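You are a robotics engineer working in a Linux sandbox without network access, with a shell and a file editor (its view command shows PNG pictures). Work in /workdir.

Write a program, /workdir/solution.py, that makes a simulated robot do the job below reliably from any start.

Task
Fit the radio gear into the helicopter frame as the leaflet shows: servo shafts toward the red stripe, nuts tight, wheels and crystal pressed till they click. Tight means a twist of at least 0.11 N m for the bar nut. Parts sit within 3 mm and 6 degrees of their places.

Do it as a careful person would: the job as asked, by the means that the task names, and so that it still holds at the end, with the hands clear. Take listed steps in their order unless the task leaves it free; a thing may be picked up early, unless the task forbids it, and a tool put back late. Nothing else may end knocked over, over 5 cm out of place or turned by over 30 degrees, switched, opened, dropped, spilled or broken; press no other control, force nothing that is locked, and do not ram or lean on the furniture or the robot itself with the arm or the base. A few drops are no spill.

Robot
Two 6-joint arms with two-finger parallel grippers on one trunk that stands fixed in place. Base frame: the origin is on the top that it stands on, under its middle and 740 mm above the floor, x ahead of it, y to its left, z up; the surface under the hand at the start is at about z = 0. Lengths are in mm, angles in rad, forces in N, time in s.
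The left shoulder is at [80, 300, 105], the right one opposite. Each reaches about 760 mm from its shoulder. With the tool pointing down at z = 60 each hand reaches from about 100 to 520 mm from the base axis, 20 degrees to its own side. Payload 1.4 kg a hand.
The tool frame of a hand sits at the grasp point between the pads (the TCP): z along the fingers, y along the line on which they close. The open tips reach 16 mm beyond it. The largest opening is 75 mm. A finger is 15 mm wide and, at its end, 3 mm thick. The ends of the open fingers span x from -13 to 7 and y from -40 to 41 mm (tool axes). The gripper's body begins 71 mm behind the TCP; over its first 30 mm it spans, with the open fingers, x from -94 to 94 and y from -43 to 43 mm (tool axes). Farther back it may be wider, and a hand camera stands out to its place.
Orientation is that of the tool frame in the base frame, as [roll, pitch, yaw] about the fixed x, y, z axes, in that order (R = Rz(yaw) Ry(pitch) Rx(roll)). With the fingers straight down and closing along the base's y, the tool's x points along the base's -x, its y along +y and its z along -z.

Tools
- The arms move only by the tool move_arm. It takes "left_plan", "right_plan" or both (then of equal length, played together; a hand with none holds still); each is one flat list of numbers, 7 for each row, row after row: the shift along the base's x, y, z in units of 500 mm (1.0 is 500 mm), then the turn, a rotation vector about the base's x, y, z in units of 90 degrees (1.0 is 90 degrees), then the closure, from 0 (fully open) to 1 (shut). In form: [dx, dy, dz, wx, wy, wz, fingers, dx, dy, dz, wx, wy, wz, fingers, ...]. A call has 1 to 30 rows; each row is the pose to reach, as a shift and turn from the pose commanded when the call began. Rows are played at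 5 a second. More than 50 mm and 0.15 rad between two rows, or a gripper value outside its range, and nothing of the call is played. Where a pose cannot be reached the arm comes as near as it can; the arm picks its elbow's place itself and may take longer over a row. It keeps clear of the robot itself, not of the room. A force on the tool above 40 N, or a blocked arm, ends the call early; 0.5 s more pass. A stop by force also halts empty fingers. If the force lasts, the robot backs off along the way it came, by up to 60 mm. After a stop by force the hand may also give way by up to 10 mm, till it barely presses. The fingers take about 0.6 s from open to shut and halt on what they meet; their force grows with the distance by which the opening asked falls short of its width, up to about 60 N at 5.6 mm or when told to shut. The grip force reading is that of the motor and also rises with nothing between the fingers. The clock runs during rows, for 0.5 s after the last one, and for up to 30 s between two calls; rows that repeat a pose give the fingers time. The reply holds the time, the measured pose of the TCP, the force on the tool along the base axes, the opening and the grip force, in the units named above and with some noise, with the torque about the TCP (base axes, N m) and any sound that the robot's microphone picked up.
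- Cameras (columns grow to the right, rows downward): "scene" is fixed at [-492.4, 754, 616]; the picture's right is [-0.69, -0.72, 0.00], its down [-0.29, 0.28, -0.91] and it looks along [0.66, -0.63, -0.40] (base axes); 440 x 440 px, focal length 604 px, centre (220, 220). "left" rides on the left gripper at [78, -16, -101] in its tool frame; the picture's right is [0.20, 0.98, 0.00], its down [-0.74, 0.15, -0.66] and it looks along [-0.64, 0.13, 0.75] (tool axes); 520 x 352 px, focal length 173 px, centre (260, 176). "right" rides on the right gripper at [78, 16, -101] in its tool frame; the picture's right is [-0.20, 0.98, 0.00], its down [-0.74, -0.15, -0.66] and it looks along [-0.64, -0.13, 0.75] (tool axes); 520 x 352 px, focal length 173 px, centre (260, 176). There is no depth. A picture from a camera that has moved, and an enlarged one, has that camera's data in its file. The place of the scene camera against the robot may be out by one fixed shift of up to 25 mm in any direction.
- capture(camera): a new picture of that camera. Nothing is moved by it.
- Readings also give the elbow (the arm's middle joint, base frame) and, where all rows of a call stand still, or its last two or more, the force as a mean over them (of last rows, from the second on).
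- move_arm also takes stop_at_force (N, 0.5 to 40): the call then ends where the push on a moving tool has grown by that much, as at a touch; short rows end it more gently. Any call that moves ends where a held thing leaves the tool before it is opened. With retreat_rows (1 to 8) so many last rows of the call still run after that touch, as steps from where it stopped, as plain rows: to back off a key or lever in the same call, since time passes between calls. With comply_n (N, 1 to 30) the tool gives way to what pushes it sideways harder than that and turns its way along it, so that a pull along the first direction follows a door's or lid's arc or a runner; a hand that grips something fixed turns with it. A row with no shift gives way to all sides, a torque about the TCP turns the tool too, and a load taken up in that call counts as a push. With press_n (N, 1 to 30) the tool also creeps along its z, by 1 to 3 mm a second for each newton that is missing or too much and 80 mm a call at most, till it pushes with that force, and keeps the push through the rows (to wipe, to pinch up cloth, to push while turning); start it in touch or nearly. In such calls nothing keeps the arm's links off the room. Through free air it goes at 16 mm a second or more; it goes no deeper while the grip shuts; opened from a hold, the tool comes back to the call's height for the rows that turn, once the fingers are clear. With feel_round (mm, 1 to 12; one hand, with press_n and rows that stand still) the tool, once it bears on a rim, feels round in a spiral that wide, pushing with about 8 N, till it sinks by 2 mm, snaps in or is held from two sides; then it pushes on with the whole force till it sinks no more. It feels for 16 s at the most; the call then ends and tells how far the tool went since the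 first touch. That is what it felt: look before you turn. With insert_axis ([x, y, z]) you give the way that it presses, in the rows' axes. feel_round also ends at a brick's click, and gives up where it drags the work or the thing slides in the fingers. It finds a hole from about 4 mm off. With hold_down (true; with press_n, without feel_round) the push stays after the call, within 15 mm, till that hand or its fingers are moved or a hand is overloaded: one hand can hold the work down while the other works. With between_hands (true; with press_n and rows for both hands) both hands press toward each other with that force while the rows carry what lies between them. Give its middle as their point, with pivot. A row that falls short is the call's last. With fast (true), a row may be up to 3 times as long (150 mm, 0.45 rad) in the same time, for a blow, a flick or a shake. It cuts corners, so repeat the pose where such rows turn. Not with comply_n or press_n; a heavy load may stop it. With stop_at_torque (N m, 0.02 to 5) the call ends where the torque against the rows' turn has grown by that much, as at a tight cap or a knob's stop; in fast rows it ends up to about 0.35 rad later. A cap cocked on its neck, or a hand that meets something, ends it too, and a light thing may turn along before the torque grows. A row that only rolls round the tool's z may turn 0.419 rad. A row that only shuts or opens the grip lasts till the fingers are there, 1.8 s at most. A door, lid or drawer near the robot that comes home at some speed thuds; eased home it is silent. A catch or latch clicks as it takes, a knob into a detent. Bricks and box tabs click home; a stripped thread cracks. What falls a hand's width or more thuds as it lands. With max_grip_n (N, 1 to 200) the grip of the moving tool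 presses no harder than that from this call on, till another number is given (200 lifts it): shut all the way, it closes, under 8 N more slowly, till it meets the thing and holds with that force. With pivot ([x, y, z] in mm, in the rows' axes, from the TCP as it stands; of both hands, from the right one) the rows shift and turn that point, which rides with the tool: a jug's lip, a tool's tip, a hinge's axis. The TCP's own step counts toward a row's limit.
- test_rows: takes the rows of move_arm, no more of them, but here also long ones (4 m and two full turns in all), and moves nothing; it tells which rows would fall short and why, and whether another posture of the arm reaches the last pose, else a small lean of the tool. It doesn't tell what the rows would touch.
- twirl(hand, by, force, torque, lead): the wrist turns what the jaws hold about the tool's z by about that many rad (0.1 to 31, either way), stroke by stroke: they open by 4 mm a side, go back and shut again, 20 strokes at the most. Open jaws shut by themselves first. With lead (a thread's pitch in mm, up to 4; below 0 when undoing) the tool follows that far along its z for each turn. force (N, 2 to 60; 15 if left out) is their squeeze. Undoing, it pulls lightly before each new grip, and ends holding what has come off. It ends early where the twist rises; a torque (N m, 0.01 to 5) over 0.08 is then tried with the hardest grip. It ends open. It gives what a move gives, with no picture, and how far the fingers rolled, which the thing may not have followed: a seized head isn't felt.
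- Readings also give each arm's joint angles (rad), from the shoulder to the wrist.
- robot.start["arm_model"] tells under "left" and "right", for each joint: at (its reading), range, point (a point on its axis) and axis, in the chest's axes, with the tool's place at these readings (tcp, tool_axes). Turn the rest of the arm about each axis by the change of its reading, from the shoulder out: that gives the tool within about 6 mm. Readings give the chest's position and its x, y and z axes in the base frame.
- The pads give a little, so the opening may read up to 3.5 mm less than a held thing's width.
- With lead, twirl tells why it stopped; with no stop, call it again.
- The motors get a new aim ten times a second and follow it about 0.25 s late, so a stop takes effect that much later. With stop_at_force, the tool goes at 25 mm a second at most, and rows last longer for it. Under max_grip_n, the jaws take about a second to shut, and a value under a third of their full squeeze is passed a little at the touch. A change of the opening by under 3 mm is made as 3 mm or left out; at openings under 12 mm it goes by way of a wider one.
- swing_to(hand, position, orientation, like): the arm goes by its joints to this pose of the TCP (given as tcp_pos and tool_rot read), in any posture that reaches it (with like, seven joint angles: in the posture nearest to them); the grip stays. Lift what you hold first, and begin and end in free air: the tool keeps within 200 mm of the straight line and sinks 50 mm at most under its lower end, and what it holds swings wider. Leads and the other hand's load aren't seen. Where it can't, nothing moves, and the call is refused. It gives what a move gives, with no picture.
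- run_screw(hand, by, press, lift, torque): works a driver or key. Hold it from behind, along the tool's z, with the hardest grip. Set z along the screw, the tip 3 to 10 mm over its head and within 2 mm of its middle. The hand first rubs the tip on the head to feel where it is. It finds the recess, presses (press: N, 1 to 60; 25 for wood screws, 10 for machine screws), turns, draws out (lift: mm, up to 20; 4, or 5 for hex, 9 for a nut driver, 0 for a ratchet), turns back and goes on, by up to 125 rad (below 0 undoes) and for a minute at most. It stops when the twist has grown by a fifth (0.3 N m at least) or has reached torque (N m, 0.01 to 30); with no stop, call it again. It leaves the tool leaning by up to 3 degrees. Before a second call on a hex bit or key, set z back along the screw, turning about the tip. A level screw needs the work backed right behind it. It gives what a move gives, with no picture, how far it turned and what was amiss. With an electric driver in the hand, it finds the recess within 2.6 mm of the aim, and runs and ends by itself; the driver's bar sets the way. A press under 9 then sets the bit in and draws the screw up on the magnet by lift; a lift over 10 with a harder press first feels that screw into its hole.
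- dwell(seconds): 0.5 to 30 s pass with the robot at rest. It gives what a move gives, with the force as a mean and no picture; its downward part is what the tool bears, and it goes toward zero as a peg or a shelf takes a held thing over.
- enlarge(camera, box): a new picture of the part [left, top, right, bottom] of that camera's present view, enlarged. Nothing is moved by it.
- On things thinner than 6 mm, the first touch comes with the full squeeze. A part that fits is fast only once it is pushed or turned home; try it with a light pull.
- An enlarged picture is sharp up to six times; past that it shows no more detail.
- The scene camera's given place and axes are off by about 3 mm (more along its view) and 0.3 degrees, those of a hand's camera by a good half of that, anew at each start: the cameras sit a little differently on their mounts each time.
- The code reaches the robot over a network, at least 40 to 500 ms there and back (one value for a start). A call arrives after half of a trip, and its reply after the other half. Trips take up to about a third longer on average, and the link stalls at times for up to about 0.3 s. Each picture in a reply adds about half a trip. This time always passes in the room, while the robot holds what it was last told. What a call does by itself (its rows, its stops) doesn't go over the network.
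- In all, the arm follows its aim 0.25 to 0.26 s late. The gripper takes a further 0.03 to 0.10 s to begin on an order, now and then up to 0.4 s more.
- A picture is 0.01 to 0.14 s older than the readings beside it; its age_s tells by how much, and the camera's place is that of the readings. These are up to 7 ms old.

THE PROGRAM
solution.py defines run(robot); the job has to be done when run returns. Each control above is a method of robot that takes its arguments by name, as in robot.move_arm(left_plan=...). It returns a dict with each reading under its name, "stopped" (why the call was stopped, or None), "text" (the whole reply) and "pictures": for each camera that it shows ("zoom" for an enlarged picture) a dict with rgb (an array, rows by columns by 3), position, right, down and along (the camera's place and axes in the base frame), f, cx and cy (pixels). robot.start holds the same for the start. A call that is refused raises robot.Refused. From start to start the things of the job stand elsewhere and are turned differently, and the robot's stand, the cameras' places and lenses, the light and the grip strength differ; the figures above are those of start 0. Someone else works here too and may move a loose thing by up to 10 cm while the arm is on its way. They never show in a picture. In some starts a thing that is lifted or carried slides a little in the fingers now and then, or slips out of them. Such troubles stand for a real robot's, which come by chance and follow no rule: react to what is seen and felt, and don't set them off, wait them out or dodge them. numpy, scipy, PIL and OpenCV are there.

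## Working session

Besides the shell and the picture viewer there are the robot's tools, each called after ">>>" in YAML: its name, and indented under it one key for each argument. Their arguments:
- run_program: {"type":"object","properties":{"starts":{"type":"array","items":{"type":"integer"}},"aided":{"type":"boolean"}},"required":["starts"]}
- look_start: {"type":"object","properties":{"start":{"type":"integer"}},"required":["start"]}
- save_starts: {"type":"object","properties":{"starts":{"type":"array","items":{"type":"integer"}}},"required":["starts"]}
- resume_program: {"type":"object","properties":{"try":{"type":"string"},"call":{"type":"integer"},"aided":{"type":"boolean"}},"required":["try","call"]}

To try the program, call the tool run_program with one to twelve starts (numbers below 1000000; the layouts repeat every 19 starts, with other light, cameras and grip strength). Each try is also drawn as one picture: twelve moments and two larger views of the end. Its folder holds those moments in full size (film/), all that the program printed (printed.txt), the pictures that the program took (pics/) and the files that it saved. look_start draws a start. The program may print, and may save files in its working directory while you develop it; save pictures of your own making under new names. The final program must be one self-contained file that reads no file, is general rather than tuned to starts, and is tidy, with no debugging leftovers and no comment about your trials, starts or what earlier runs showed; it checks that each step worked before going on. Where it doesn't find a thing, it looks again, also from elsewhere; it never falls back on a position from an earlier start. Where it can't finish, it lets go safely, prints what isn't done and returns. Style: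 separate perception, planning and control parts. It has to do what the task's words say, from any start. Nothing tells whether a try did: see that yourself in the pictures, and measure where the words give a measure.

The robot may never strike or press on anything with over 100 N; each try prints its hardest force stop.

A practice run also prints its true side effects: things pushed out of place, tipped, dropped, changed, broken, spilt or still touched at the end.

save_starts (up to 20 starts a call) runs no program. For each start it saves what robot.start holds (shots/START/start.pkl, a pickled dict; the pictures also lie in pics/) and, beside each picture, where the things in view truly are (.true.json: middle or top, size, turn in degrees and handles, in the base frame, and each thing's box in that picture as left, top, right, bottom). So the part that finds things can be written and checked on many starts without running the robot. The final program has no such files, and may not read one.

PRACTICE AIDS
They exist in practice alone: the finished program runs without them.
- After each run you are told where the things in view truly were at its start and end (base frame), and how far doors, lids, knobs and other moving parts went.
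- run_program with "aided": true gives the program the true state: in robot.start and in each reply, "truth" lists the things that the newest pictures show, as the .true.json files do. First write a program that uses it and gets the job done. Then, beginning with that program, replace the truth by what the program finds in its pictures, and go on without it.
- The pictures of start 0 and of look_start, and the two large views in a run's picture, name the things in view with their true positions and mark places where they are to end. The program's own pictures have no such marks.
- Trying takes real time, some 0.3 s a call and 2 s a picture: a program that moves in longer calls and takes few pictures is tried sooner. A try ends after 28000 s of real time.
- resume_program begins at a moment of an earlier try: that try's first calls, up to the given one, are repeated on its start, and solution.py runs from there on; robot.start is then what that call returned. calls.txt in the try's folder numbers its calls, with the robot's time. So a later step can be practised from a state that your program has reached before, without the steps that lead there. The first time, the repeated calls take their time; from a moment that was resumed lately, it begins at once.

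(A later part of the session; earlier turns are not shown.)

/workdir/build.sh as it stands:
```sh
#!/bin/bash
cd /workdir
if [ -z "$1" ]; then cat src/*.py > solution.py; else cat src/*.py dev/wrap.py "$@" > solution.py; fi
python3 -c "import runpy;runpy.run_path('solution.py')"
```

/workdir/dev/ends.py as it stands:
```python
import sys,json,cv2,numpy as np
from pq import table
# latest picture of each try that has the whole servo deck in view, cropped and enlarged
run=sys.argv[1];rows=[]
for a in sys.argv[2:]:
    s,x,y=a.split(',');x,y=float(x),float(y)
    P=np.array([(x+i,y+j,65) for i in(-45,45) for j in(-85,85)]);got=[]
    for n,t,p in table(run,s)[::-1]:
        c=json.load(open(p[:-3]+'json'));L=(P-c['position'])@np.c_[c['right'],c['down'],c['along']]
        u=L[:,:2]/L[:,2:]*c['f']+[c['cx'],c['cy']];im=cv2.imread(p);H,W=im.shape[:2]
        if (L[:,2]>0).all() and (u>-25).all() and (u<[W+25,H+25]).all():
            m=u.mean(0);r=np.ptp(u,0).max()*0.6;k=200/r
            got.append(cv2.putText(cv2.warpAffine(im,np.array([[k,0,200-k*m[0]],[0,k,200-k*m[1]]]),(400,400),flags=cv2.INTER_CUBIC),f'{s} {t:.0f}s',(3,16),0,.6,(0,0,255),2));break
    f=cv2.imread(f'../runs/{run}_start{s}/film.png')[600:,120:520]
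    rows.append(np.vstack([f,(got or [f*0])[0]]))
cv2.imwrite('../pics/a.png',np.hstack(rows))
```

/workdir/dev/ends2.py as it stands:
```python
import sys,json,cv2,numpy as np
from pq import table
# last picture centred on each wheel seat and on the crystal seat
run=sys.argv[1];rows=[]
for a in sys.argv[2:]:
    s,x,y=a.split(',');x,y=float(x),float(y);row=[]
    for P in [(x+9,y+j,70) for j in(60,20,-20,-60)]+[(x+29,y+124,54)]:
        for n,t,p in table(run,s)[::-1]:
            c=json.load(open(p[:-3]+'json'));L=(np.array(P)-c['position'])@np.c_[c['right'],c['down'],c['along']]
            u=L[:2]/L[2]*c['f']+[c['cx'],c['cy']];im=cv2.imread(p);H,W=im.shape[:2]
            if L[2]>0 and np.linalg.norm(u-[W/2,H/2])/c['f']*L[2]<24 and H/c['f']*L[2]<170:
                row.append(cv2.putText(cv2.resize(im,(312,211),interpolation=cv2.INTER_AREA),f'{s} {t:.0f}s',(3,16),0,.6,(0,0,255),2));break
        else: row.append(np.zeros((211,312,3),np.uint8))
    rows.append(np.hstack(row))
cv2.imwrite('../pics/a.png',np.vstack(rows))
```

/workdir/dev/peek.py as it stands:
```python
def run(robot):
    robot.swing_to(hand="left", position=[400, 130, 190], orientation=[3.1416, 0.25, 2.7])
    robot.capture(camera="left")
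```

>>> resume_program:
  try: "040_start308"
  call: 1310

```text
start 308: the program ran to its end; ended at 2590 s after 2 calls; force stops 0; side effects: none; picture: runs/041_start308/film.png
truly, at the start (base frame, mm): servo middle [457.0, -110.0, 34.0], turned 89.0 degrees; servo middle [466.0, -162.0, 34.0], turned 138.0 degrees; servo middle [370.0, -132.0, 34.0], turned -90.0 degrees; servo middle [370.0, -192.0, 34.0], turned -90.0 degrees; clamp bar middle [320.0, 95.0, 20.0], turned -94.0 degrees; clamp bar middle [164.0, 111.0, 15.0], turned 14.0 degrees; flight battery middle [221.0, 332.0, 27.0], turned 52.0 degrees; silver gyro middle [460.0, 278.0, 29.0], turned -90.0 degrees; red receiver middle [337.0, 253.0, 23.0], turned 85.0 degrees; bar nut middle [307.0, -34.0, 18.0], turned -93.0 degrees; servo wheel middle [300.0, -112.0, 17.0], turned -90.0 degrees; servo wheel middle [311.0, -199.0, 17.0], turned -155.0 degrees; servo wheel middle [213.0, 52.0, 17.0], turned 89.0 degrees; servo wheel middle [214.0, -39.0, 17.0], turned 16.0 degrees; receiver crystal middle [345.0, 215.0, 15.0], turned -90.0 degrees; orange t-shirt middle [307.0, -376.0, 37.0], its own corners (two of the hem, then the upper outer ends) [[327.0, -431.0, 3.0], [290.0, -377.0, 1.0], [325.0, -284.0, 1.0], [357.0, -355.0, 1.0]], the middle of its top edge [324.0, -337.0, 53.0], 17% lying open
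truly, at the end (base frame, mm): servo middle [429.0, -52.0, 48.0], turned -90.0 degrees; servo middle [429.0, -12.0, 48.0], turned -90.0 degrees; servo middle [430.0, 67.0, 48.0], turned -90.0 degrees; servo middle [430.0, 28.0, 48.0], turned -90.0 degrees; clamp bar middle [457.0, 8.0, 62.0], turned -90.0 degrees; clamp bar middle [403.0, 8.0, 62.0], turned 90.0 degrees; flight battery middle [430.0, 189.0, 41.0], turned -90.0 degrees; silver gyro middle [400.0, 132.0, 43.0], turned -90.0 degrees; red receiver middle [458.0, 132.0, 37.0], turned -90.0 degrees; bar nut middle [457.0, 8.0, 76.0], turned -110.0 degrees; bar nut middle [402.0, 8.0, 76.0], turned -131.0 degrees; servo wheel middle [439.0, 28.0, 70.0], turned -76.0 degrees; servo wheel middle [438.0, -12.0, 70.0], turned -94.0 degrees; servo wheel middle [438.0, -52.0, 70.0], turned 91.0 degrees; servo wheel middle [439.0, 67.0, 70.0], turned -80.0 degrees; receiver crystal middle [458.0, 132.0, 54.0], turned 89.0 degrees
```

```bash
cd /workdir; cp solution.py dev/peek.py; ./build.sh; cmp solution.py solution_040.py && echo restored
```

```text
restored
```

```bash
cd /workdir; cp dev/peek.py solution.py
```

```text
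(no output)
```

>>> resume_program:
  try: "040_start313"
  call: 1507

```text
start 313: the program ran to its end; ended at 2933 s after 2 calls; force stops 0; side effects: none; picture: runs/042_start313/film.png
truly, at the start (base frame, mm): servo middle [460.0, -132.0, 34.0], turned -90.0 degrees; servo middle [448.0, -218.0, 34.0], turned 42.0 degrees; servo middle [370.0, -132.0, 34.0], turned -90.0 degrees; servo middle [374.0, -253.0, 10.0], turned -62.0 degrees; clamp bar middle [305.0, 63.0, 20.0], turned -90.0 degrees; flight battery middle [212.0, 344.0, 27.0], turned -38.0 degrees; silver gyro middle [489.0, 275.0, 29.0], turned 0.0 degrees; red receiver middle [352.0, 262.0, 23.0], turned -150.0 degrees; bar nut middle [305.0, -57.0, 18.0], turned -90.0 degrees; bar nut middle [88.0, -137.0, 6.0], turned -135.0 degrees; servo wheel middle [300.0, -112.0, 17.0], turned -90.0 degrees; servo wheel middle [288.0, -227.0, 10.0], turned 165.0 degrees; servo wheel middle [152.0, 8.0, 5.0], turned 84.0 degrees; servo wheel middle [205.0, -50.0, 11.0], turned 90.0 degrees; receiver crystal middle [418.0, -102.0, 15.0], turned 156.0 degrees; orange t-shirt middle [307.0, -376.0, 37.0], its own corners (two of the hem, then the upper outer ends) [[327.0, -431.0, 3.0], [290.0, -377.0, 1.0], [325.0, -284.0, 1.0], [357.0, -355.0, 1.0]], the middle of its top edge [324.0, -337.0, 53.0], 17% lying open
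truly, at the end (base frame, mm): servo middle [430.0, 28.0, 48.0], turned -90.0 degrees; servo middle [430.0, -11.0, 48.0], turned -90.0 degrees; servo middle [430.0, 69.0, 48.0], turned -90.0 degrees; servo middle [430.0, -52.0, 48.0], turned -90.0 degrees; clamp bar middle [457.0, 8.0, 62.0], turned -90.0 degrees; clamp bar middle [402.0, 8.0, 62.0], turned 90.0 degrees; flight battery middle [429.0, 191.0, 41.0], turned -90.0 degrees; silver gyro middle [400.0, 132.0, 43.0], turned -89.0 degrees; red receiver middle [459.0, 132.0, 37.0], turned -90.0 degrees; bar nut middle [457.0, 8.0, 76.0], turned -82.0 degrees; bar nut middle [402.0, 8.0, 76.0], turned 68.0 degrees; servo wheel middle [439.0, 28.0, 70.0], turned -51.0 degrees; servo wheel middle [439.0, -52.0, 70.0], turned 168.0 degrees; servo wheel middle [439.0, 69.0, 70.0], turned -116.0 degrees; servo wheel middle [439.0, -11.0, 70.0], turned 151.0 degrees; receiver crystal middle [459.0, 132.0, 54.0], turned 89.0 degrees
```

>>> resume_program:
  try: "040_start315"
  call: 1210

```text
start 315: the program ran to its end; ended at 2582 s after 2 calls; force stops 0; side effects: none; picture: runs/043_start315/film.png
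truly, at the start (base frame, mm): servo middle [460.0, -82.0, 34.0], turned -90.0 degrees; servo middle [480.0, -122.0, 34.0], turned 105.0 degrees; servo middle [370.0, -82.0, 34.0], turned -90.0 degrees; servo middle [399.0, -157.0, 34.0], turned 24.0 degrees; clamp bar middle [305.0, 113.0, 20.0], turned -90.0 degrees; clamp bar middle [189.0, 230.0, 8.0], turned 98.0 degrees; flight battery middle [174.0, 102.0, 15.0], turned 168.0 degrees; silver gyro middle [460.0, 328.0, 29.0], turned -90.0 degrees; red receiver middle [375.0, 318.0, 23.0], turned -90.0 degrees; bar nut middle [335.0, -14.0, 18.0], turned -72.0 degrees; bar nut middle [120.0, 60.0, 6.0], turned 158.0 degrees; servo wheel middle [300.0, -62.0, 17.0], turned -90.0 degrees; servo wheel middle [300.0, -117.0, 17.0], turned -90.0 degrees; servo wheel middle [217.0, -34.0, 17.0], turned -107.0 degrees; servo wheel middle [96.0, 4.0, 5.0], turned -166.0 degrees; receiver crystal middle [350.0, 98.0, 15.0], turned -66.0 degrees
truly, at the end (base frame, mm): servo middle [430.0, 78.0, 48.0], turned -90.0 degrees; servo middle [430.0, -3.0, 48.0], turned -90.0 degrees; servo middle [430.0, 118.0, 48.0], turned -90.0 degrees; servo middle [430.0, 38.0, 48.0], turned -90.0 degrees; clamp bar middle [457.0, 59.0, 62.0], turned -90.0 degrees; clamp bar middle [403.0, 57.0, 62.0], turned 90.0 degrees; flight battery middle [430.0, 239.0, 41.0], turned -90.0 degrees; silver gyro middle [402.0, 181.0, 43.0], turned -90.0 degrees; red receiver middle [458.0, 181.0, 37.0], turned -90.0 degrees; bar nut middle [457.0, 58.0, 76.0], turned -71.0 degrees; bar nut middle [402.0, 58.0, 76.0], turned -137.0 degrees; servo wheel middle [439.0, 118.0, 70.0], turned -55.0 degrees; servo wheel middle [439.0, 38.0, 70.0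], turned -69.0 degrees; servo wheel middle [439.0, 78.0, 70.0], turned -12.0 degrees; servo wheel middle [439.0, -3.0, 70.0], turned -88.0 degrees; receiver crystal middle [458.0, 181.0, 54.0], turned -89.0 degrees
```

>>> resume_program:
  try: "040_start304"
  call: 1183

```text
start 304: the program ran to its end; ended at 2695 s after 2 calls; force stops 0; side effects: none; picture: runs/044_start304/film.png
truly, at the start (base frame, mm): servo middle [410.0, -132.0, 34.0], turned -90.0 degrees; servo middle [437.0, -197.0, 34.0], turned -63.0 degrees; servo middle [309.0, -137.0, 34.0], turned -57.0 degrees; servo middle [320.0, -192.0, 34.0], turned -90.0 degrees; clamp bar middle [255.0, 63.0, 20.0], turned -90.0 degrees; clamp bar middle [163.0, 70.0, 20.0], turned 92.0 degrees; flight battery middle [235.0, 282.0, 27.0], turned -23.0 degrees; silver gyro middle [410.0, 278.0, 29.0], turned -90.0 degrees; red receiver middle [301.0, 262.0, 23.0], turned 167.0 degrees; bar nut middle [255.0, -57.0, 18.0], turned -90.0 degrees; bar nut middle [201.0, -104.0, 18.0], turned 119.0 degrees; servo wheel middle [250.0, -112.0, 17.0], turned -90.0 degrees; servo wheel middle [250.0, -167.0, 17.0], turned -90.0 degrees; receiver crystal middle [376.0, 237.0, 15.0], turned -108.0 degrees; orange t-shirt middle [257.0, -376.0, 37.0], its own corners (two of the hem, then the upper outer ends) [[277.0, -431.0, 3.0], [240.0, -377.0, 1.0], [275.0, -284.0, 1.0], [307.0, -355.0, 1.0]], the middle of its top edge [274.0, -337.0, 53.0], 17% lying open; red tape gun middle [274.0, 459.0, 29.0], turned 2.0 degrees
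truly, at the end (base frame, mm): servo middle [380.0, 68.0, 48.0], turned -90.0 degrees; servo middle [380.0, -12.0, 48.0], turned -90.0 degrees; servo middle [379.0, -53.0, 48.0], turned -90.0 degrees; servo middle [380.0, 28.0, 48.0], turned -90.0 degrees; clamp bar middle [407.0, 8.0, 62.0], turned -90.0 degrees; clamp bar middle [352.0, 7.0, 62.0], turned 90.0 degrees; flight battery middle [380.0, 190.0, 41.0], turned -90.0 degrees; silver gyro middle [351.0, 132.0, 43.0], turned -90.0 degrees; red receiver middle [408.0, 132.0, 37.0], turned -90.0 degrees; bar nut middle [407.0, 8.0, 76.0], turned 41.0 degrees; bar nut middle [352.0, 8.0, 76.0], turned -52.0 degrees; servo wheel middle [389.0, 68.0, 70.0], turned -56.0 degrees; servo wheel middle [389.0, 28.0, 70.0], turned -24.0 degrees; servo wheel middle [389.0, -12.0, 70.0], turned -165.0 degrees; servo wheel middle [388.0, -53.0, 70.0], turned -135.0 degrees; receiver crystal middle [408.0, 132.0, 54.0], turned 89.0 degrees
```

```bash
cd /workdir; sed 's/400, 130, 190/400, 260, 190/' dev/peek.py > solution.py
```

```text
(no output)
```

>>> resume_program:
  try: "040_start314"
  call: 1220

```text
start 314: the program ran to its end; ended at 2620 s after 2 calls; force stops 0; side effects: none; picture: runs/045_start314/film.png
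truly, at the start (base frame, mm): servo middle [460.0, 68.0, 34.0], turned -90.0 degrees; servo middle [494.0, 16.0, 34.0], turned -170.0 degrees; servo middle [370.0, 68.0, 34.0], turned -90.0 degrees; servo middle [425.0, -6.0, 34.0], turned 49.0 degrees; clamp bar middle [305.0, 263.0, 20.0], turned -90.0 degrees; clamp bar middle [181.0, 331.0, 15.0], turned 121.0 degrees; flight battery middle [212.0, 482.0, 27.0], turned 12.0 degrees; silver gyro middle [487.0, 473.0, 29.0], turned 135.0 degrees; red receiver middle [375.0, 468.0, 23.0], turned -90.0 degrees; bar nut middle [340.0, 141.0, 18.0], turned -157.0 degrees; servo wheel middle [297.0, 154.0, 17.0], turned -7.0 degrees; servo wheel middle [300.0, 33.0, 17.0], turned -90.0 degrees; receiver crystal middle [310.0, 375.0, 15.0], turned -1.0 degrees; helicopter frame middle [430.0, 268.0, 45.0], turned -90.0 degrees; blue plug middle [379.0, -315.0, 7.0], turned -90.0 degrees; radio board middle [360.0, 268.0, 9.0], turned -90.0 degrees
truly, at the end (base frame, mm): servo middle [430.0, 228.0, 48.0], turned -90.0 degrees; servo middle [430.0, 189.0, 48.0], turned -90.0 degrees; servo middle [431.0, 268.0, 48.0], turned -90.0 degrees; servo middle [430.0, 148.0, 48.0], turned -90.0 degrees; clamp bar middle [457.0, 208.0, 62.0], turned -90.0 degrees; clamp bar middle [402.0, 208.0, 62.0], turned -90.0 degrees; flight battery middle [430.0, 390.0, 42.0], turned -90.0 degrees; silver gyro middle [401.0, 332.0, 43.0], turned -89.0 degrees; red receiver middle [458.0, 333.0, 37.0], turned -90.0 degrees; bar nut middle [457.0, 208.0, 76.0], turned -154.0 degrees; bar nut middle [402.0, 208.0, 76.0], turned -11.0 degrees; servo wheel middle [440.0, 268.0, 70.0], turned 155.0 degrees; servo wheel middle [439.0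, 228.0, 70.0], turned -69.0 degrees; servo wheel middle [439.0, 148.0, 70.0], turned -135.0 degrees; servo wheel middle [439.0, 189.0, 70.0], turned -142.0 degrees; receiver crystal middle [458.0, 333.0, 54.0], turned 89.0 degrees
```

```bash
cd /workdir; ./build.sh; cmp solution.py solution_040.py && echo restored
```

```text
restored
```

>>> run_program:
  starts: [316,317,318,319,320,321,322]

```text
start 316: the program ran to its end; ended at 2573 s after 1444 calls; force stops 0; side effects: none; picture: runs/046_start316/film.png
truly, at the start (base frame, mm): servo middle [432.0, -138.0, 34.0], turned -9.0 degrees; servo middle [536.0, -191.0, 10.0], turned -149.0 degrees; servo middle [394.0, -130.0, 34.0], turned -3.0 degrees; servo middle [384.0, -219.0, 34.0], turned 104.0 degrees; clamp bar middle [305.0, 63.0, 20.0], turned -90.0 degrees; clamp bar middle [245.0, 118.0, 20.0], turned 66.0 degrees; flight battery middle [227.0, 304.0, 27.0], turned -89.0 degrees; silver gyro middle [437.0, 288.0, 29.0], turned -16.0 degrees; red receiver middle [375.0, 268.0, 23.0], turned -90.0 degrees; bar nut middle [349.0, -139.0, 18.0], turned -139.0 degrees; bar nut middle [167.0, -62.0, 6.0], turned 60.0 degrees; servo wheel middle [295.0, -39.0, 17.0], turned 101.0 degrees; servo wheel middle [447.0, -206.0, 17.0], turned -2.0 degrees; servo wheel middle [126.0, -120.0, 5.0], turned -168.0 degrees; servo wheel middle [237.0, -1.0, 17.0], turned -16.0 degrees; receiver crystal middle [337.0, 36.0, 15.0], turned -167.0 degrees
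truly, at the end (base frame, mm): servo middle [430.0, 28.0, 48.0], turned -90.0 degrees; servo middle [429.0, -52.0, 48.0], turned -90.0 degrees; servo middle [430.0, -12.0, 48.0], turned -90.0 degrees; servo middle [430.0, 69.0, 48.0], turned -90.0 degrees; clamp bar middle [457.0, 8.0, 62.0], turned -90.0 degrees; clamp bar middle [402.0, 8.0, 62.0], turned 90.0 degrees; flight battery middle [429.0, 191.0, 41.0], turned -90.0 degrees; silver gyro middle [401.0, 131.0, 43.0], turned -90.0 degrees; red receiver middle [459.0, 133.0, 37.0], turned -90.0 degrees; bar nut middle [402.0, 8.0, 76.0], turned -157.0 degrees; bar nut middle [457.0, 8.0, 76.0], turned 155.0 degrees; servo wheel middle [439.0, 28.0, 70.0], turned 78.0 degrees; servo wheel middle [439.0, -12.0, 70.0], turned 59.0 degrees; servo wheel middle [438.0, -52.0, 70.0], turned -62.0 degrees; servo wheel middle [439.0, 68.0, 70.0], turned -3.0 degrees; receiver crystal middle [459.0, 133.0, 54.0], turned 90.0 degrees
All parts are fitted.

start 317: the program ran to its end; ended at 2194 s after 1146 calls; force stops 0; side effects: none; picture: runs/046_start317/film.png
truly, at the start (base frame, mm): servo middle [460.0, 68.0, 34.0], turned -90.0 degrees; servo middle [500.0, 28.0, 34.0], turned -97.0 degrees; servo middle [370.0, 68.0, 34.0], turned -90.0 degrees; servo middle [352.0, -62.0, 10.0], turned 131.0 degrees; clamp bar middle [305.0, 263.0, 20.0], turned -90.0 degrees; clamp bar middle [187.0, 420.0, 17.0], turned -172.0 degrees; flight battery middle [244.0, 511.0, 27.0], turned -112.0 degrees; silver gyro middle [473.0, 457.0, 29.0], turned 4.0 degrees; red receiver middle [357.0, 474.0, 23.0], turned 108.0 degrees; bar nut middle [330.0, 163.0, 18.0], turned 1.0 degrees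; bar nut middle [280.0, 366.0, 18.0], turned 145.0 degrees; servo wheel middle [300.0, 88.0, 17.0], turned -90.0 degrees; servo wheel middle [150.0, -8.0, 5.0], turned -46.0 degrees; servo wheel middle [58.0, 163.0, 5.0], turned 53.0 degrees; receiver crystal middle [325.0, 421.0, 15.0], turned -121.0 degrees; helicopter frame middle [430.0, 268.0, 45.0], turned -90.0 degrees
truly, at the end (base frame, mm): servo middle [430.0, 228.0, 48.0], turned -90.0 degrees; servo middle [430.0, 188.0, 48.0], turned -90.0 degrees; servo middle [430.0, 268.0, 48.0], turned -90.0 degrees; servo middle [430.0, 148.0, 48.0], turned -90.0 degrees; clamp bar middle [457.0, 208.0, 62.0], turned 90.0 degrees; clamp bar middle [402.0, 208.0, 62.0], turned -90.0 degrees; flight battery middle [429.0, 390.0, 41.0], turned -90.0 degrees; silver gyro middle [401.0, 332.0, 43.0], turned -90.0 degrees; red receiver middle [459.0, 331.0, 37.0], turned -90.0 degrees; bar nut middle [402.0, 208.0, 76.0], turned -150.0 degrees; bar nut middle [457.0, 208.0, 76.0], turned -112.0 degrees; servo wheel middle [439.0, 268.0, 70.0], turned -150.0 degrees; servo wheel middle [439.0, 228.0, 70.0], turned -139.0 degrees; servo wheel middle [439.0, 188.0, 70.0], turned -121.0 degrees; servo wheel middle [439.0, 148.0, 70.0], turned -151.0 degrees; receiver crystal middle [459.0, 331.0, 54.0], turned 89.0 degrees
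All parts are fitted.

start 318: the program ran to its end; ended at 2634 s after 1278 calls; force stops 0; side effects: none; picture: runs/046_start318/film.png
truly, at the start (base frame, mm): servo middle [460.0, -132.0, 34.0], turned -90.0 degrees; servo middle [496.0, -206.0, 34.0], turned -122.0 degrees; servo middle [370.0, -132.0, 34.0], turned -90.0 degrees; servo middle [343.0, -189.0, 34.0], turned 168.0 degrees; clamp bar middle [305.0, 63.0, 20.0], turned -90.0 degrees; clamp bar middle [189.0, 140.0, 17.0], turned -4.0 degrees; flight battery middle [223.0, 337.0, 27.0], turned -100.0 degrees; silver gyro middle [460.0, 278.0, 29.0], turned -90.0 degrees; red receiver middle [334.0, 285.0, 23.0], turned 10.0 degrees; bar nut middle [322.0, 165.0, 18.0], turned 169.0 degrees; bar nut middle [161.0, 41.0, 6.0], turned -6.0 degrees; servo wheel middle [300.0, -112.0, 17.0], turned -90.0 degrees; servo wheel middle [300.0, -167.0, 17.0], turned -90.0 degrees; servo wheel middle [166.0, -171.0, 5.0], turned 18.0 degrees; servo wheel middle [118.0, -121.0, 5.0], turned 16.0 degrees; receiver crystal middle [497.0, 259.0, 15.0], turned -100.0 degrees
truly, at the end (base frame, mm): servo middle [430.0, -12.0, 48.0], turned -90.0 degrees; servo middle [430.0, 27.0, 48.0], turned -90.0 degrees; servo middle [431.0, 68.0, 48.0], turned -90.0 degrees; servo middle [430.0, -52.0, 48.0], turned -90.0 degrees; clamp bar middle [457.0, 7.0, 62.0], turned -90.0 degrees; clamp bar middle [402.0, 8.0, 62.0], turned 90.0 degrees; flight battery middle [429.0, 190.0, 41.0], turned -91.0 degrees; silver gyro middle [402.0, 132.0, 43.0], turned -90.0 degrees; red receiver middle [459.0, 132.0, 37.0], turned -90.0 degrees; bar nut middle [457.0, 8.0, 76.0], turned -127.0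 degrees; bar nut middle [402.0, 8.0, 76.0], turned 125.0 degrees; servo wheel middle [440.0, 68.0, 70.0], turned -67.0 degrees; servo wheel middle [439.0, 27.0, 70.0], turned -59.0 degrees; servo wheel middle [439.0, -12.0, 70.0], turned -61.0 degrees; servo wheel middle [439.0, -52.0, 70.0], turned 104.0 degrees; receiver crystal middle [459.0, 132.0, 54.0], turned -90.0 degrees
All parts are fitted.

start 319: the program ran to its end; ended at 2597 s after 1277 calls; force stops 0; side effects: none; picture: runs/046_start319/film.png
truly, at the start (base frame, mm): servo middle [485.0, -126.0, 34.0], turned 172.0 degrees; servo middle [460.0, -192.0, 34.0], turned -90.0 degrees; servo middle [345.0, 126.0, 34.0], turned -179.0 degrees; servo middle [368.0, -239.0, 27.0], turned -5.0 degrees; clamp bar middle [305.0, 63.0, 20.0], turned -90.0 degrees; clamp bar middle [226.0, 105.0, 20.0], turned 90.0 degrees; flight battery middle [280.0, 326.0, 27.0], turned -1.0 degrees; silver gyro middle [460.0, 278.0, 29.0], turned -90.0 degrees; red receiver middle [368.0, 281.0, 23.0], turned 29.0 degrees; bar nut middle [365.0, -111.0, 18.0], turned -74.0 degrees; bar nut middle [131.0, -42.0, 6.0], turned 176.0 degrees; servo wheel middle [354.0, -158.0, 17.0], turned 52.0 degrees; servo wheel middle [300.0, -167.0, 17.0], turned -90.0 degrees; servo wheel middle [187.0, -60.0, 5.0], turned -35.0 degrees; servo wheel middle [166.0, 19.0, 5.0], turned -136.0 degrees; receiver crystal middle [325.0, -110.0, 15.0], turned -146.0 degrees
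truly, at the end (base frame, mm): servo middle [430.0, -12.0, 48.0], turned -90.0 degrees; servo middle [430.0, 28.0, 48.0], turned -90.0 degrees; servo middle [430.0, 68.0, 48.0], turned -90.0 degrees; servo middle [430.0, -52.0, 48.0], turned -90.0 degrees; clamp bar middle [402.0, 7.0, 62.0], turned -90.0 degrees; clamp bar middle [457.0, 7.0, 62.0], turned 90.0 degrees; flight battery middle [430.0, 190.0, 42.0], turned -91.0 degrees; silver gyro middle [401.0, 131.0, 43.0], turned -91.0 degrees; red receiver middle [459.0, 132.0, 37.0], turned -91.0 degrees; bar nut middle [457.0, 8.0, 76.0], turned 1.0 degrees; bar nut middle [402.0, 8.0, 76.0], turned 115.0 degrees; servo wheel middle [439.0, -12.0, 70.0], turned 127.0 degrees; servo wheel middle [439.0, -52.0, 70.0], turned -15.0 degrees; servo wheel middle [439.0, 68.0, 70.0], turned 47.0 degrees; servo wheel middle [439.0, 28.0, 70.0], turned -60.0 degrees; receiver crystal middle [459.0, 132.0, 54.0], turned 88.0 degrees
All parts are fitted.

start 320: the program ran to its end; ended at 2415 s after 1256 calls; force stops 0; side effects: none; picture: runs/046_start320/film.png
truly, at the start (base frame, mm): servo middle [460.0, -32.0, 34.0], turned -90.0 degrees; servo middle [413.0, -108.0, 34.0], turned -16.0 degrees; servo middle [370.0, -32.0, 34.0], turned -90.0 degrees; servo middle [357.0, -120.0, 34.0], turned 1.0 degrees; clamp bar middle [305.0, 163.0, 20.0], turned -90.0 degrees; clamp bar middle [189.0, 169.0, 17.0], turned 142.0 degrees; flight battery middle [280.0, 373.0, 27.0], turned -90.0 degrees; silver gyro middle [476.0, 358.0, 29.0], turned -59.0 degrees; red receiver middle [400.0, 361.0, 23.0], turned 163.0 degrees; bar nut middle [344.0, 61.0, 18.0], turned 76.0 degrees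; bar nut middle [217.0, -9.0, 18.0], turned 17.0 degrees; servo wheel middle [300.0, -12.0, 17.0], turned -90.0 degrees; servo wheel middle [293.0, -128.0, 7.0], turned 91.0 degrees; servo wheel middle [142.0, 62.0, 5.0], turned -131.0 degrees; servo wheel middle [179.0, -101.0, 5.0], turned -167.0 degrees; receiver crystal middle [356.0, 349.0, 15.0], turned 142.0 degrees
truly, at the end (base frame, mm): servo middle [430.0, 129.0, 48.0], turned -90.0 degrees; servo middle [430.0, 48.0, 48.0], turned -90.0 degrees; servo middle [430.0, 168.0, 48.0], turned -90.0 degrees; servo middle [430.0, 89.0, 48.0], turned -90.0 degrees; clamp bar middle [457.0, 108.0, 62.0], turned 90.0 degrees; clamp bar middle [402.0, 108.0, 62.0], turned -90.0 degrees; flight battery middle [429.0, 290.0, 41.0], turned -90.0 degrees; silver gyro middle [401.0, 232.0, 43.0], turned -90.0 degrees; red receiver middle [458.0, 232.0, 37.0], turned -90.0 degrees; bar nut middle [458.0, 108.0, 76.0], turned 85.0 degrees; bar nut middle [403.0, 108.0, 76.0], turned -163.0 degrees; servo wheel middle [439.0, 168.0, 70.0], turned -9.0 degrees; servo wheel middle [439.0, 89.0, 70.0], turned 64.0 degrees; servo wheel middle [439.0, 129.0, 70.0], turned -133.0 degrees; servo wheel middle [439.0, 48.0, 70.0], turned -135.0 degrees; receiver crystal middle [458.0, 232.0, 54.0], turned 89.0 degrees
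All parts are fitted.

start 321: the program ran to its end; ended at 2717 s after 1369 calls; force stops 0; side effects: none; picture: runs/046_start321/film.png
truly, at the start (base frame, mm): servo middle [390.0, -32.0, 34.0], turned -51.0 degrees; servo middle [426.0, -106.0, 34.0], turned -10.0 degrees; servo middle [320.0, -32.0, 34.0], turned -90.0 degrees; servo middle [327.0, -147.0, 10.0], turned -153.0 degrees; clamp bar middle [255.0, 163.0, 20.0], turned -90.0 degrees; clamp bar middle [150.0, 244.0, 17.0], turned 73.0 degrees; flight battery middle [195.0, 379.0, 27.0], turned 165.0 degrees; silver gyro middle [410.0, 378.0, 29.0], turned -90.0 degrees; red receiver middle [336.0, 370.0, 23.0], turned 62.0 degrees; bar nut middle [277.0, 43.0, 18.0], turned 179.0 degrees; bar nut middle [230.0, 279.0, 18.0], turned 167.0 degrees; servo wheel middle [250.0, -12.0, 17.0], turned -90.0 degrees; servo wheel middle [250.0, -67.0, 17.0], turned -90.0 degrees; servo wheel middle [100.0, 67.0, 5.0], turned -173.0 degrees; servo wheel middle [227.0, 30.0, 17.0], turned -44.0 degrees; receiver crystal middle [284.0, 117.0, 15.0], turned 59.0 degrees
truly, at the end (base frame, mm): servo middle [381.0, 169.0, 48.0], turned -90.0 degrees; clamp bar middle [408.0, 109.0, 62.0], turned -90.0 degrees; clamp bar middle [352.0, 108.0, 62.0], turned 90.0 degrees; flight battery middle [380.0, 290.0, 42.0], turned -90.0 degrees; silver gyro middle [351.0, 232.0, 43.0], turned -90.0 degrees; red receiver middle [409.0, 233.0, 37.0], turned -90.0 degrees; bar nut middle [353.0, 108.0, 76.0], turned 60.0 degrees; servo wheel middle [389.0, 128.0, 70.0], turned -78.0 degrees; servo wheel middle [389.0, 89.0, 70.0], turned 102.0 degrees; servo wheel middle [390.0, 49.0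, 70.0], turned 31.0 degrees; servo wheel middle [390.0, 169.0, 70.0], turned -83.0 degrees; receiver crystal middle [409.0, 233.0, 54.0], turned 90.0 degrees; orange t-shirt middle [257.0, -276.0, 37.0], its own corners (two of the hem, then the upper outer ends) [[277.0, -331.0, 3.0], [240.0, -277.0, 1.0], [275.0, -184.0, 1.0], [307.0, -255.0, 1.0]], the middle of its top edge [274.0, -237.0, 53.0], 17% lying open; blue lead middle [225.0, -445.0, 3.0]; blue plug middle [329.0, -415.0, 7.0], turned -90.0 degrees; blue plug middle [329.0, -475.0, 7.0], turned -90.0 degrees
All parts are fitted.

start 322: the program ran to its end; ended at 2206 s after 1232 calls; force stops 0; side effects: none; picture: runs/046_start322/film.png
truly, at the start (base frame, mm): servo middle [460.0, -132.0, 34.0], turned -90.0 degrees; servo middle [486.0, -251.0, 10.0], turned -124.0 degrees; servo middle [370.0, -132.0, 34.0], turned -90.0 degrees; servo middle [370.0, -192.0, 34.0], turned -90.0 degrees; clamp bar middle [305.0, 63.0, 20.0], turned -90.0 degrees; clamp bar middle [175.0, 205.0, 8.0], turned -82.0 degrees; flight battery middle [271.0, 228.0, 27.0], turned 34.0 degrees; silver gyro middle [452.0, 251.0, 29.0], turned 179.0 degrees; red receiver middle [375.0, 268.0, 23.0], turned -90.0 degrees; bar nut middle [318.0, -44.0, 18.0], turned 32.0 degrees; bar nut middle [234.0, -162.0, 18.0], turned -172.0 degrees; servo wheel middle [300.0, -112.0, 17.0], turned -90.0 degrees; servo wheel middle [300.0, -167.0, 17.0], turned -90.0 degrees; servo wheel middle [121.0, -132.0, 5.0], turned 172.0 degrees; servo wheel middle [184.0, -20.0, 5.0], turned -133.0 degrees; receiver crystal middle [341.0, 157.0, 15.0], turned -119.0 degrees
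truly, at the end (base frame, mm): servo middle [430.0, 28.0, 48.0], turned -90.0 degrees; servo middle [429.0, -52.0, 48.0], turned -90.0 degrees; servo middle [430.0, 68.0, 48.0], turned -90.0 degrees; servo middle [430.0, -12.0, 48.0], turned -89.0 degrees; clamp bar middle [457.0, 9.0, 62.0], turned -90.0 degrees; clamp bar middle [402.0, 9.0, 62.0], turned 90.0 degrees; flight battery middle [430.0, 191.0, 41.0], turned -90.0 degrees; silver gyro middle [401.0, 132.0, 43.0], turned -90.0 degrees; red receiver middle [459.0, 133.0, 37.0], turned -90.0 degrees; bar nut middle [457.0, 8.0, 76.0], turned 79.0 degrees; bar nut middle [402.0, 8.0, 76.0], turned -167.0 degrees; servo wheel middle [439.0, 28.0, 70.0], turned -63.0 degrees; servo wheel middle [439.0, -12.0, 70.0], turned -30.0 degrees; servo wheel middle [438.0, -52.0, 70.0], turned -89.0 degrees; servo wheel middle [439.0, 68.0, 70.0], turned 90.0 degrees; receiver crystal middle [459.0, 133.0, 54.0], turned -91.0 degrees
All parts are fitted.
```

```bash
cd /workdir; cmp solution.py solution_040.py && echo final; sed -n 1,135p src/k_handle.py
```

```text
final
# ======================================================================================
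# The job: taking hold of parts and setting them down
# ======================================================================================

GRIP_FORCE = 30.0
ENTRY_HOVER = 16.0


def on_frame(part):
    return ((part.middle > FRAME.low + 14 * Z) & (part.middle < FRAME.high + 100 * Z)).all()


class Handler(Surveyor):
    """Takes parts in a grasp that suits their seat, watches that they stay held, and sets them in."""

    def surroundings(self, part):
        """Each hand's calibration, and its room for working on a part."""
        return ({hand: arm.calibration for hand, arm in self.arms.items()},
                {hand: self.space(arm, part) for hand, arm in self.arms.items()})

    def plan(self, part, seat, shunned):
        return TransferPlanner(part, *self.surroundings(part), shunned).plan(seat.pose, seat.depth + ENTRY_HOVER)

    def attainable(self, transfer):
        """Whether the hand can get to a grasp; close to its own body, the robot is asked."""
        arm, tool = self.arms[transfer.hand], transfer.tool_at(transfer.start)
        postures = arm.calibration.joints(np.array([hovering(tool), *shifted(tool, 5 * COMPASS[::2])]))
        if self_room(arm.hand, postures).min() > 5:
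            return True
        self.rest(self.arms[other(arm.hand)])
        path = plan_path(arm.calibration, self.space(arm), arm.joints, postures[0], FULL_OPENING)
        return arm.can_follow([*path[::len(path) // 24 + 1], *postures], max(transfer.grasp.width + 22, 50))

    def replan(self, arm, seat):
        """A carry for the part as it really sits in the fingers."""
        grasp = Grasp(inverse(arm.grip), carry(inverse(arm.grip), PAD), arm.opening, 0.0)
        planner = TransferPlanner(arm.held, *self.surroundings(arm.held))
        transfer = planner.plan(shifted(seat.pose, 2 * Z), seat.depth + ENTRY_HOVER, arm.hand, grasp)
        if transfer is None:
            raise Setback("the part cannot be set down as it is held")
        transfer.end = shifted(transfer.end, -2 * Z * transfer.final)
        return transfer

    def deliver(self, part, seat, transfer):
        """Carry a part to its seat, or to where it can be taken anew."""
        arm = self.arms[transfer.hand]
        self.pick(arm, part, transfer)
        for moved in range(4):
            if part.kind.difference(arm.grip, inverse(transfer.grasp.tool)) > 4:
                transfer = self.replan(arm, seat)
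            elif moved:
                break
            above = shifted(transfer.end, (seat.depth + ENTRY_HOVER if transfer.final else HOVER) * Z)
            self.travel(arm, arm.posture_for(above @ inverse(arm.grip)))
            arm.anchor()
            self.check_grip(arm)
        if transfer.final:
            self.insert(arm, seat, transfer.end)
        else:
            self.set_down(arm, transfer.end)

    def check_part(self, arm, part, views=()):
        """Look closely at a loose part from where the arm is; gives the view, or None if it is not there."""
        view = self.close_view(arm, part.middle, 1.15 * part.shape.radius + 8)
        sighting = self.scene.finder([*views, view], part).relocate(part)
        if not (sighting.sure or sighting.likely and part.kind.difference(sighting.pose, part.pose) < 6):
            return None
        part.pose, part.information = part.kind.nearest(sighting.pose, part.pose), sighting.information
        return view

    def study(self, part):
        """Look at an awkward part, and at what is round it, from two sides."""
        views, nearer = [], self.nearer_hand(part.middle)

        def likeness(choices):
            return sum(4 * unit(choices.eyes - part.middle) @ unit(view.eye - part.middle) for view in views)

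        for arm in [self.arms[nearer]] * 3 + [self.arms[other(nearer)]] * 2:
            if len(views) < 2 and part in self.scene.parts and self.viewpoint(arm, part.middle, (200, 300), (42, 68), likeness):
                views += filter(None, [self.check_part(arm, part, views)])
                self.scan(arm)
        part.studied = True
        if not views or part not in self.scene.parts:
            self.lose(part)

    def pick(self, arm, part, transfer):
        grasp, space = transfer.grasp, self.space(arm, part)
        part.pose, tool = transfer.start, transfer.tool_at(transfer.start)
        opening = min((min(grasp.width + extra, FULL_OPENING) for extra in (9, 15, 22)),
                      key=lambda o: space.crowding(tool, o) - 0.03 * o)
        self.travel(arm, arm.posture_for(hovering(tool)), max(opening, 50))
        arm.anchor()
        if on_frame(part):
            self.post_watcher(arm, part, part.pose, arm.tool)
        if not (self.measure(part).support > 0.6 if on_frame(part) else self.check_part(arm, part)):
            self.lose(part)
            raise Setback("the part is gone")
        tool = transfer.tool_at(part.pose)
        if part.kind.difference(part.pose, transfer.start) > 10 or np.isinf(space.crowding(hovering(tool, 2), grasp.width + 6)):
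            raise Setback("the part is not where it was")
        arm.set_opening(opening)
        arm.reach(hovering(tool), tolerance(3, 10, 3, 3))
        arm.reach(tool, tolerance(1.5, 1.2, 1.5, 2), tries=3)
        arm.relax(0, max_grip_n=GRIP_FORCE)
        arm.set_opening(0)
        if not -4 < arm.opening - grasp.width < 4:
            raise Setback("the fingers missed the part")
        arm.held, arm.grip = part, grasp.closed_on(inverse(arm.tool) @ part.pose)
        part.pushes = 0
        self.lift(arm, hovering(arm.tool))
        self.forget_clicks()
        self.check_grip(arm)

    def lift(self, arm, goal):
        """Draw the held part up; one that does not come is let go, lest the frame be dragged along."""
        part, height = arm.held, arm.miss(goal, PAD)[2]
        arm.straight(goal)
        if arm.miss(goal, PAD)[2] > 8:
            arm.anchor()
        if arm.miss(goal, PAD)[2] > max(height - 8, 12):
            self.release(arm)
            self.lose(part)
            raise Setback("the part is stuck")

    def doubt_about(self, part, arm=None):
        """The prior for measuring a part; the fingers tell more of a small part's tilt than pictures do."""
        if arm is None or part.shape.radius > 20:
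            return stiffness(1.5, 0.05 if part.shape is not NUT else 0.01)
        return stiffness(1.5, [0.003, 0.02 if part.shape is not NUT else 0.004, 0.003], arm.tool)

    def check_grip(self, arm):
        """See how the held part sits in the fingers."""
        part = arm.held
        view = self.close_view(arm, carry(arm.tool @ arm.grip, part.shape.middle), part.shape.radius + 8)
        swivel = {"nut": 0.01, "crystal": 0.025}.get(part.kind.name, 0.06)
```

```bash
cd /workdir; grep -n "def recover" -A20 src/*.py | cut -d- -f3-; grep -n "def find_lost" -A10 src/l_job.py | cut -d- -f2-; grep -h SETBACK runs/036*/log.txt | sed 's/^\[[^]]*\] //; s/\[.*//' | cut -c1-90 | sort | uniq -c | sort -rn; for s in 274 288; do for n in $(grep -h "SETBACK.*\(left the\|slip\|leaves\|no longer\)" runs/036_start$s/log.txt | sed 's/^\[\([0-9]*\).*/\1/'); do echo $s $n $(sed -n "$((n-3)),$((n+9))p" runs/036_start$s/calls.txt | awk '{print substr($4,1,2)}'); done; done; cd dev; python3 ends.py 046 321,380,108; mv ../pics/a.png ../pics/b.png; python3 ends2.py 046 321,380,108; python3 -c "
import cv2,numpy as np
a=cv2.imread('../pics/a.png');b=cv2.imread('../pics/b.png');c=np.zeros((400,a.shape[1],3),np.uint8);c[:,:400]=b[:400];c[:,400:800]=b[400:];cv2.imwrite('../pics/a.png',np.vstack([a,c]))"
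```

```text
src/l_job.py:103:    def recover(self):
        """After a setback: get the hands empty and up, and find the frame anew if it has moved."""
        for arm in self.arms.values():
            arm.anchor()
            if arm.held:
                self.unload(arm)
            if self.space(arm).headroom(arm.tool, arm.opening) < 40:
                arm.relax(arm.opening + 10)
                arm.straight(hovering(arm.tool, 40))
        if self.misgauged > 1:
            self.calibrate()
        self.troubled = False

    def unload(self, arm):
        """Put aside what a hand still holds, unless it has clicked home or slipped out."""
        part = arm.held
        arm.set_opening(0)
        part.pose = arm.tool @ arm.grip
        if self.heard_click():
            return self.release(arm)
        if arm.opening < 3:
135:    def find_lost(self, seat):
        """Look for parts that have slipped or been moved: in the seat, and round where they were."""
        while self.lost:
            part = self.lost.pop()
            last = part.middle
            if norm((last - seat.pose[:3, 3])[:2]) < 15:
                part.pose = shifted(seat.pose, seat.proud * Z)
                if self.inspect(part, None if seat.proud else RESTING).support > 0.7 and seat.holds(part.pose, seat.proud):
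                    self.scene.parts.append(part)
                    continue
            self.seek(part.kind, last)
      9 SETBACK the part is not where it was 
      6 SETBACK the hand did not get there 
      3 SETBACK the part is gone 
      2 SETBACK stopped in row 6 (left hand): the held thing left the tool; the commanded pose is 
      1 SETBACK the part does not go in 
      1 SETBACK the arm fell short 
      1 SETBACK stopped in row 9 (left hand): the held thing left the tool; the commanded pose is 
      1 SETBACK stopped in row 8 (right hand): the arm was blocked; the commanded pose is now the 
      1 SETBACK stopped in row 7 (right hand): the held thing left the tool; the commanded pose is
      1 SETBACK stopped in row 7 (left hand): the held thing left the tool; the commanded pose is 
      1 SETBACK stopped in row 3 (left hand): the held thing left the tool; the commanded pose is 
      1 SETBACK a bar could not be fitted 
274 1315 mo mo en mo sw sw mo mo en en en mo sw
288 210 mo mo en mo sw mo sw mo en en en mo sw
288 1220 sw en en mo sw sw mo mo mo mo mo en mo
```

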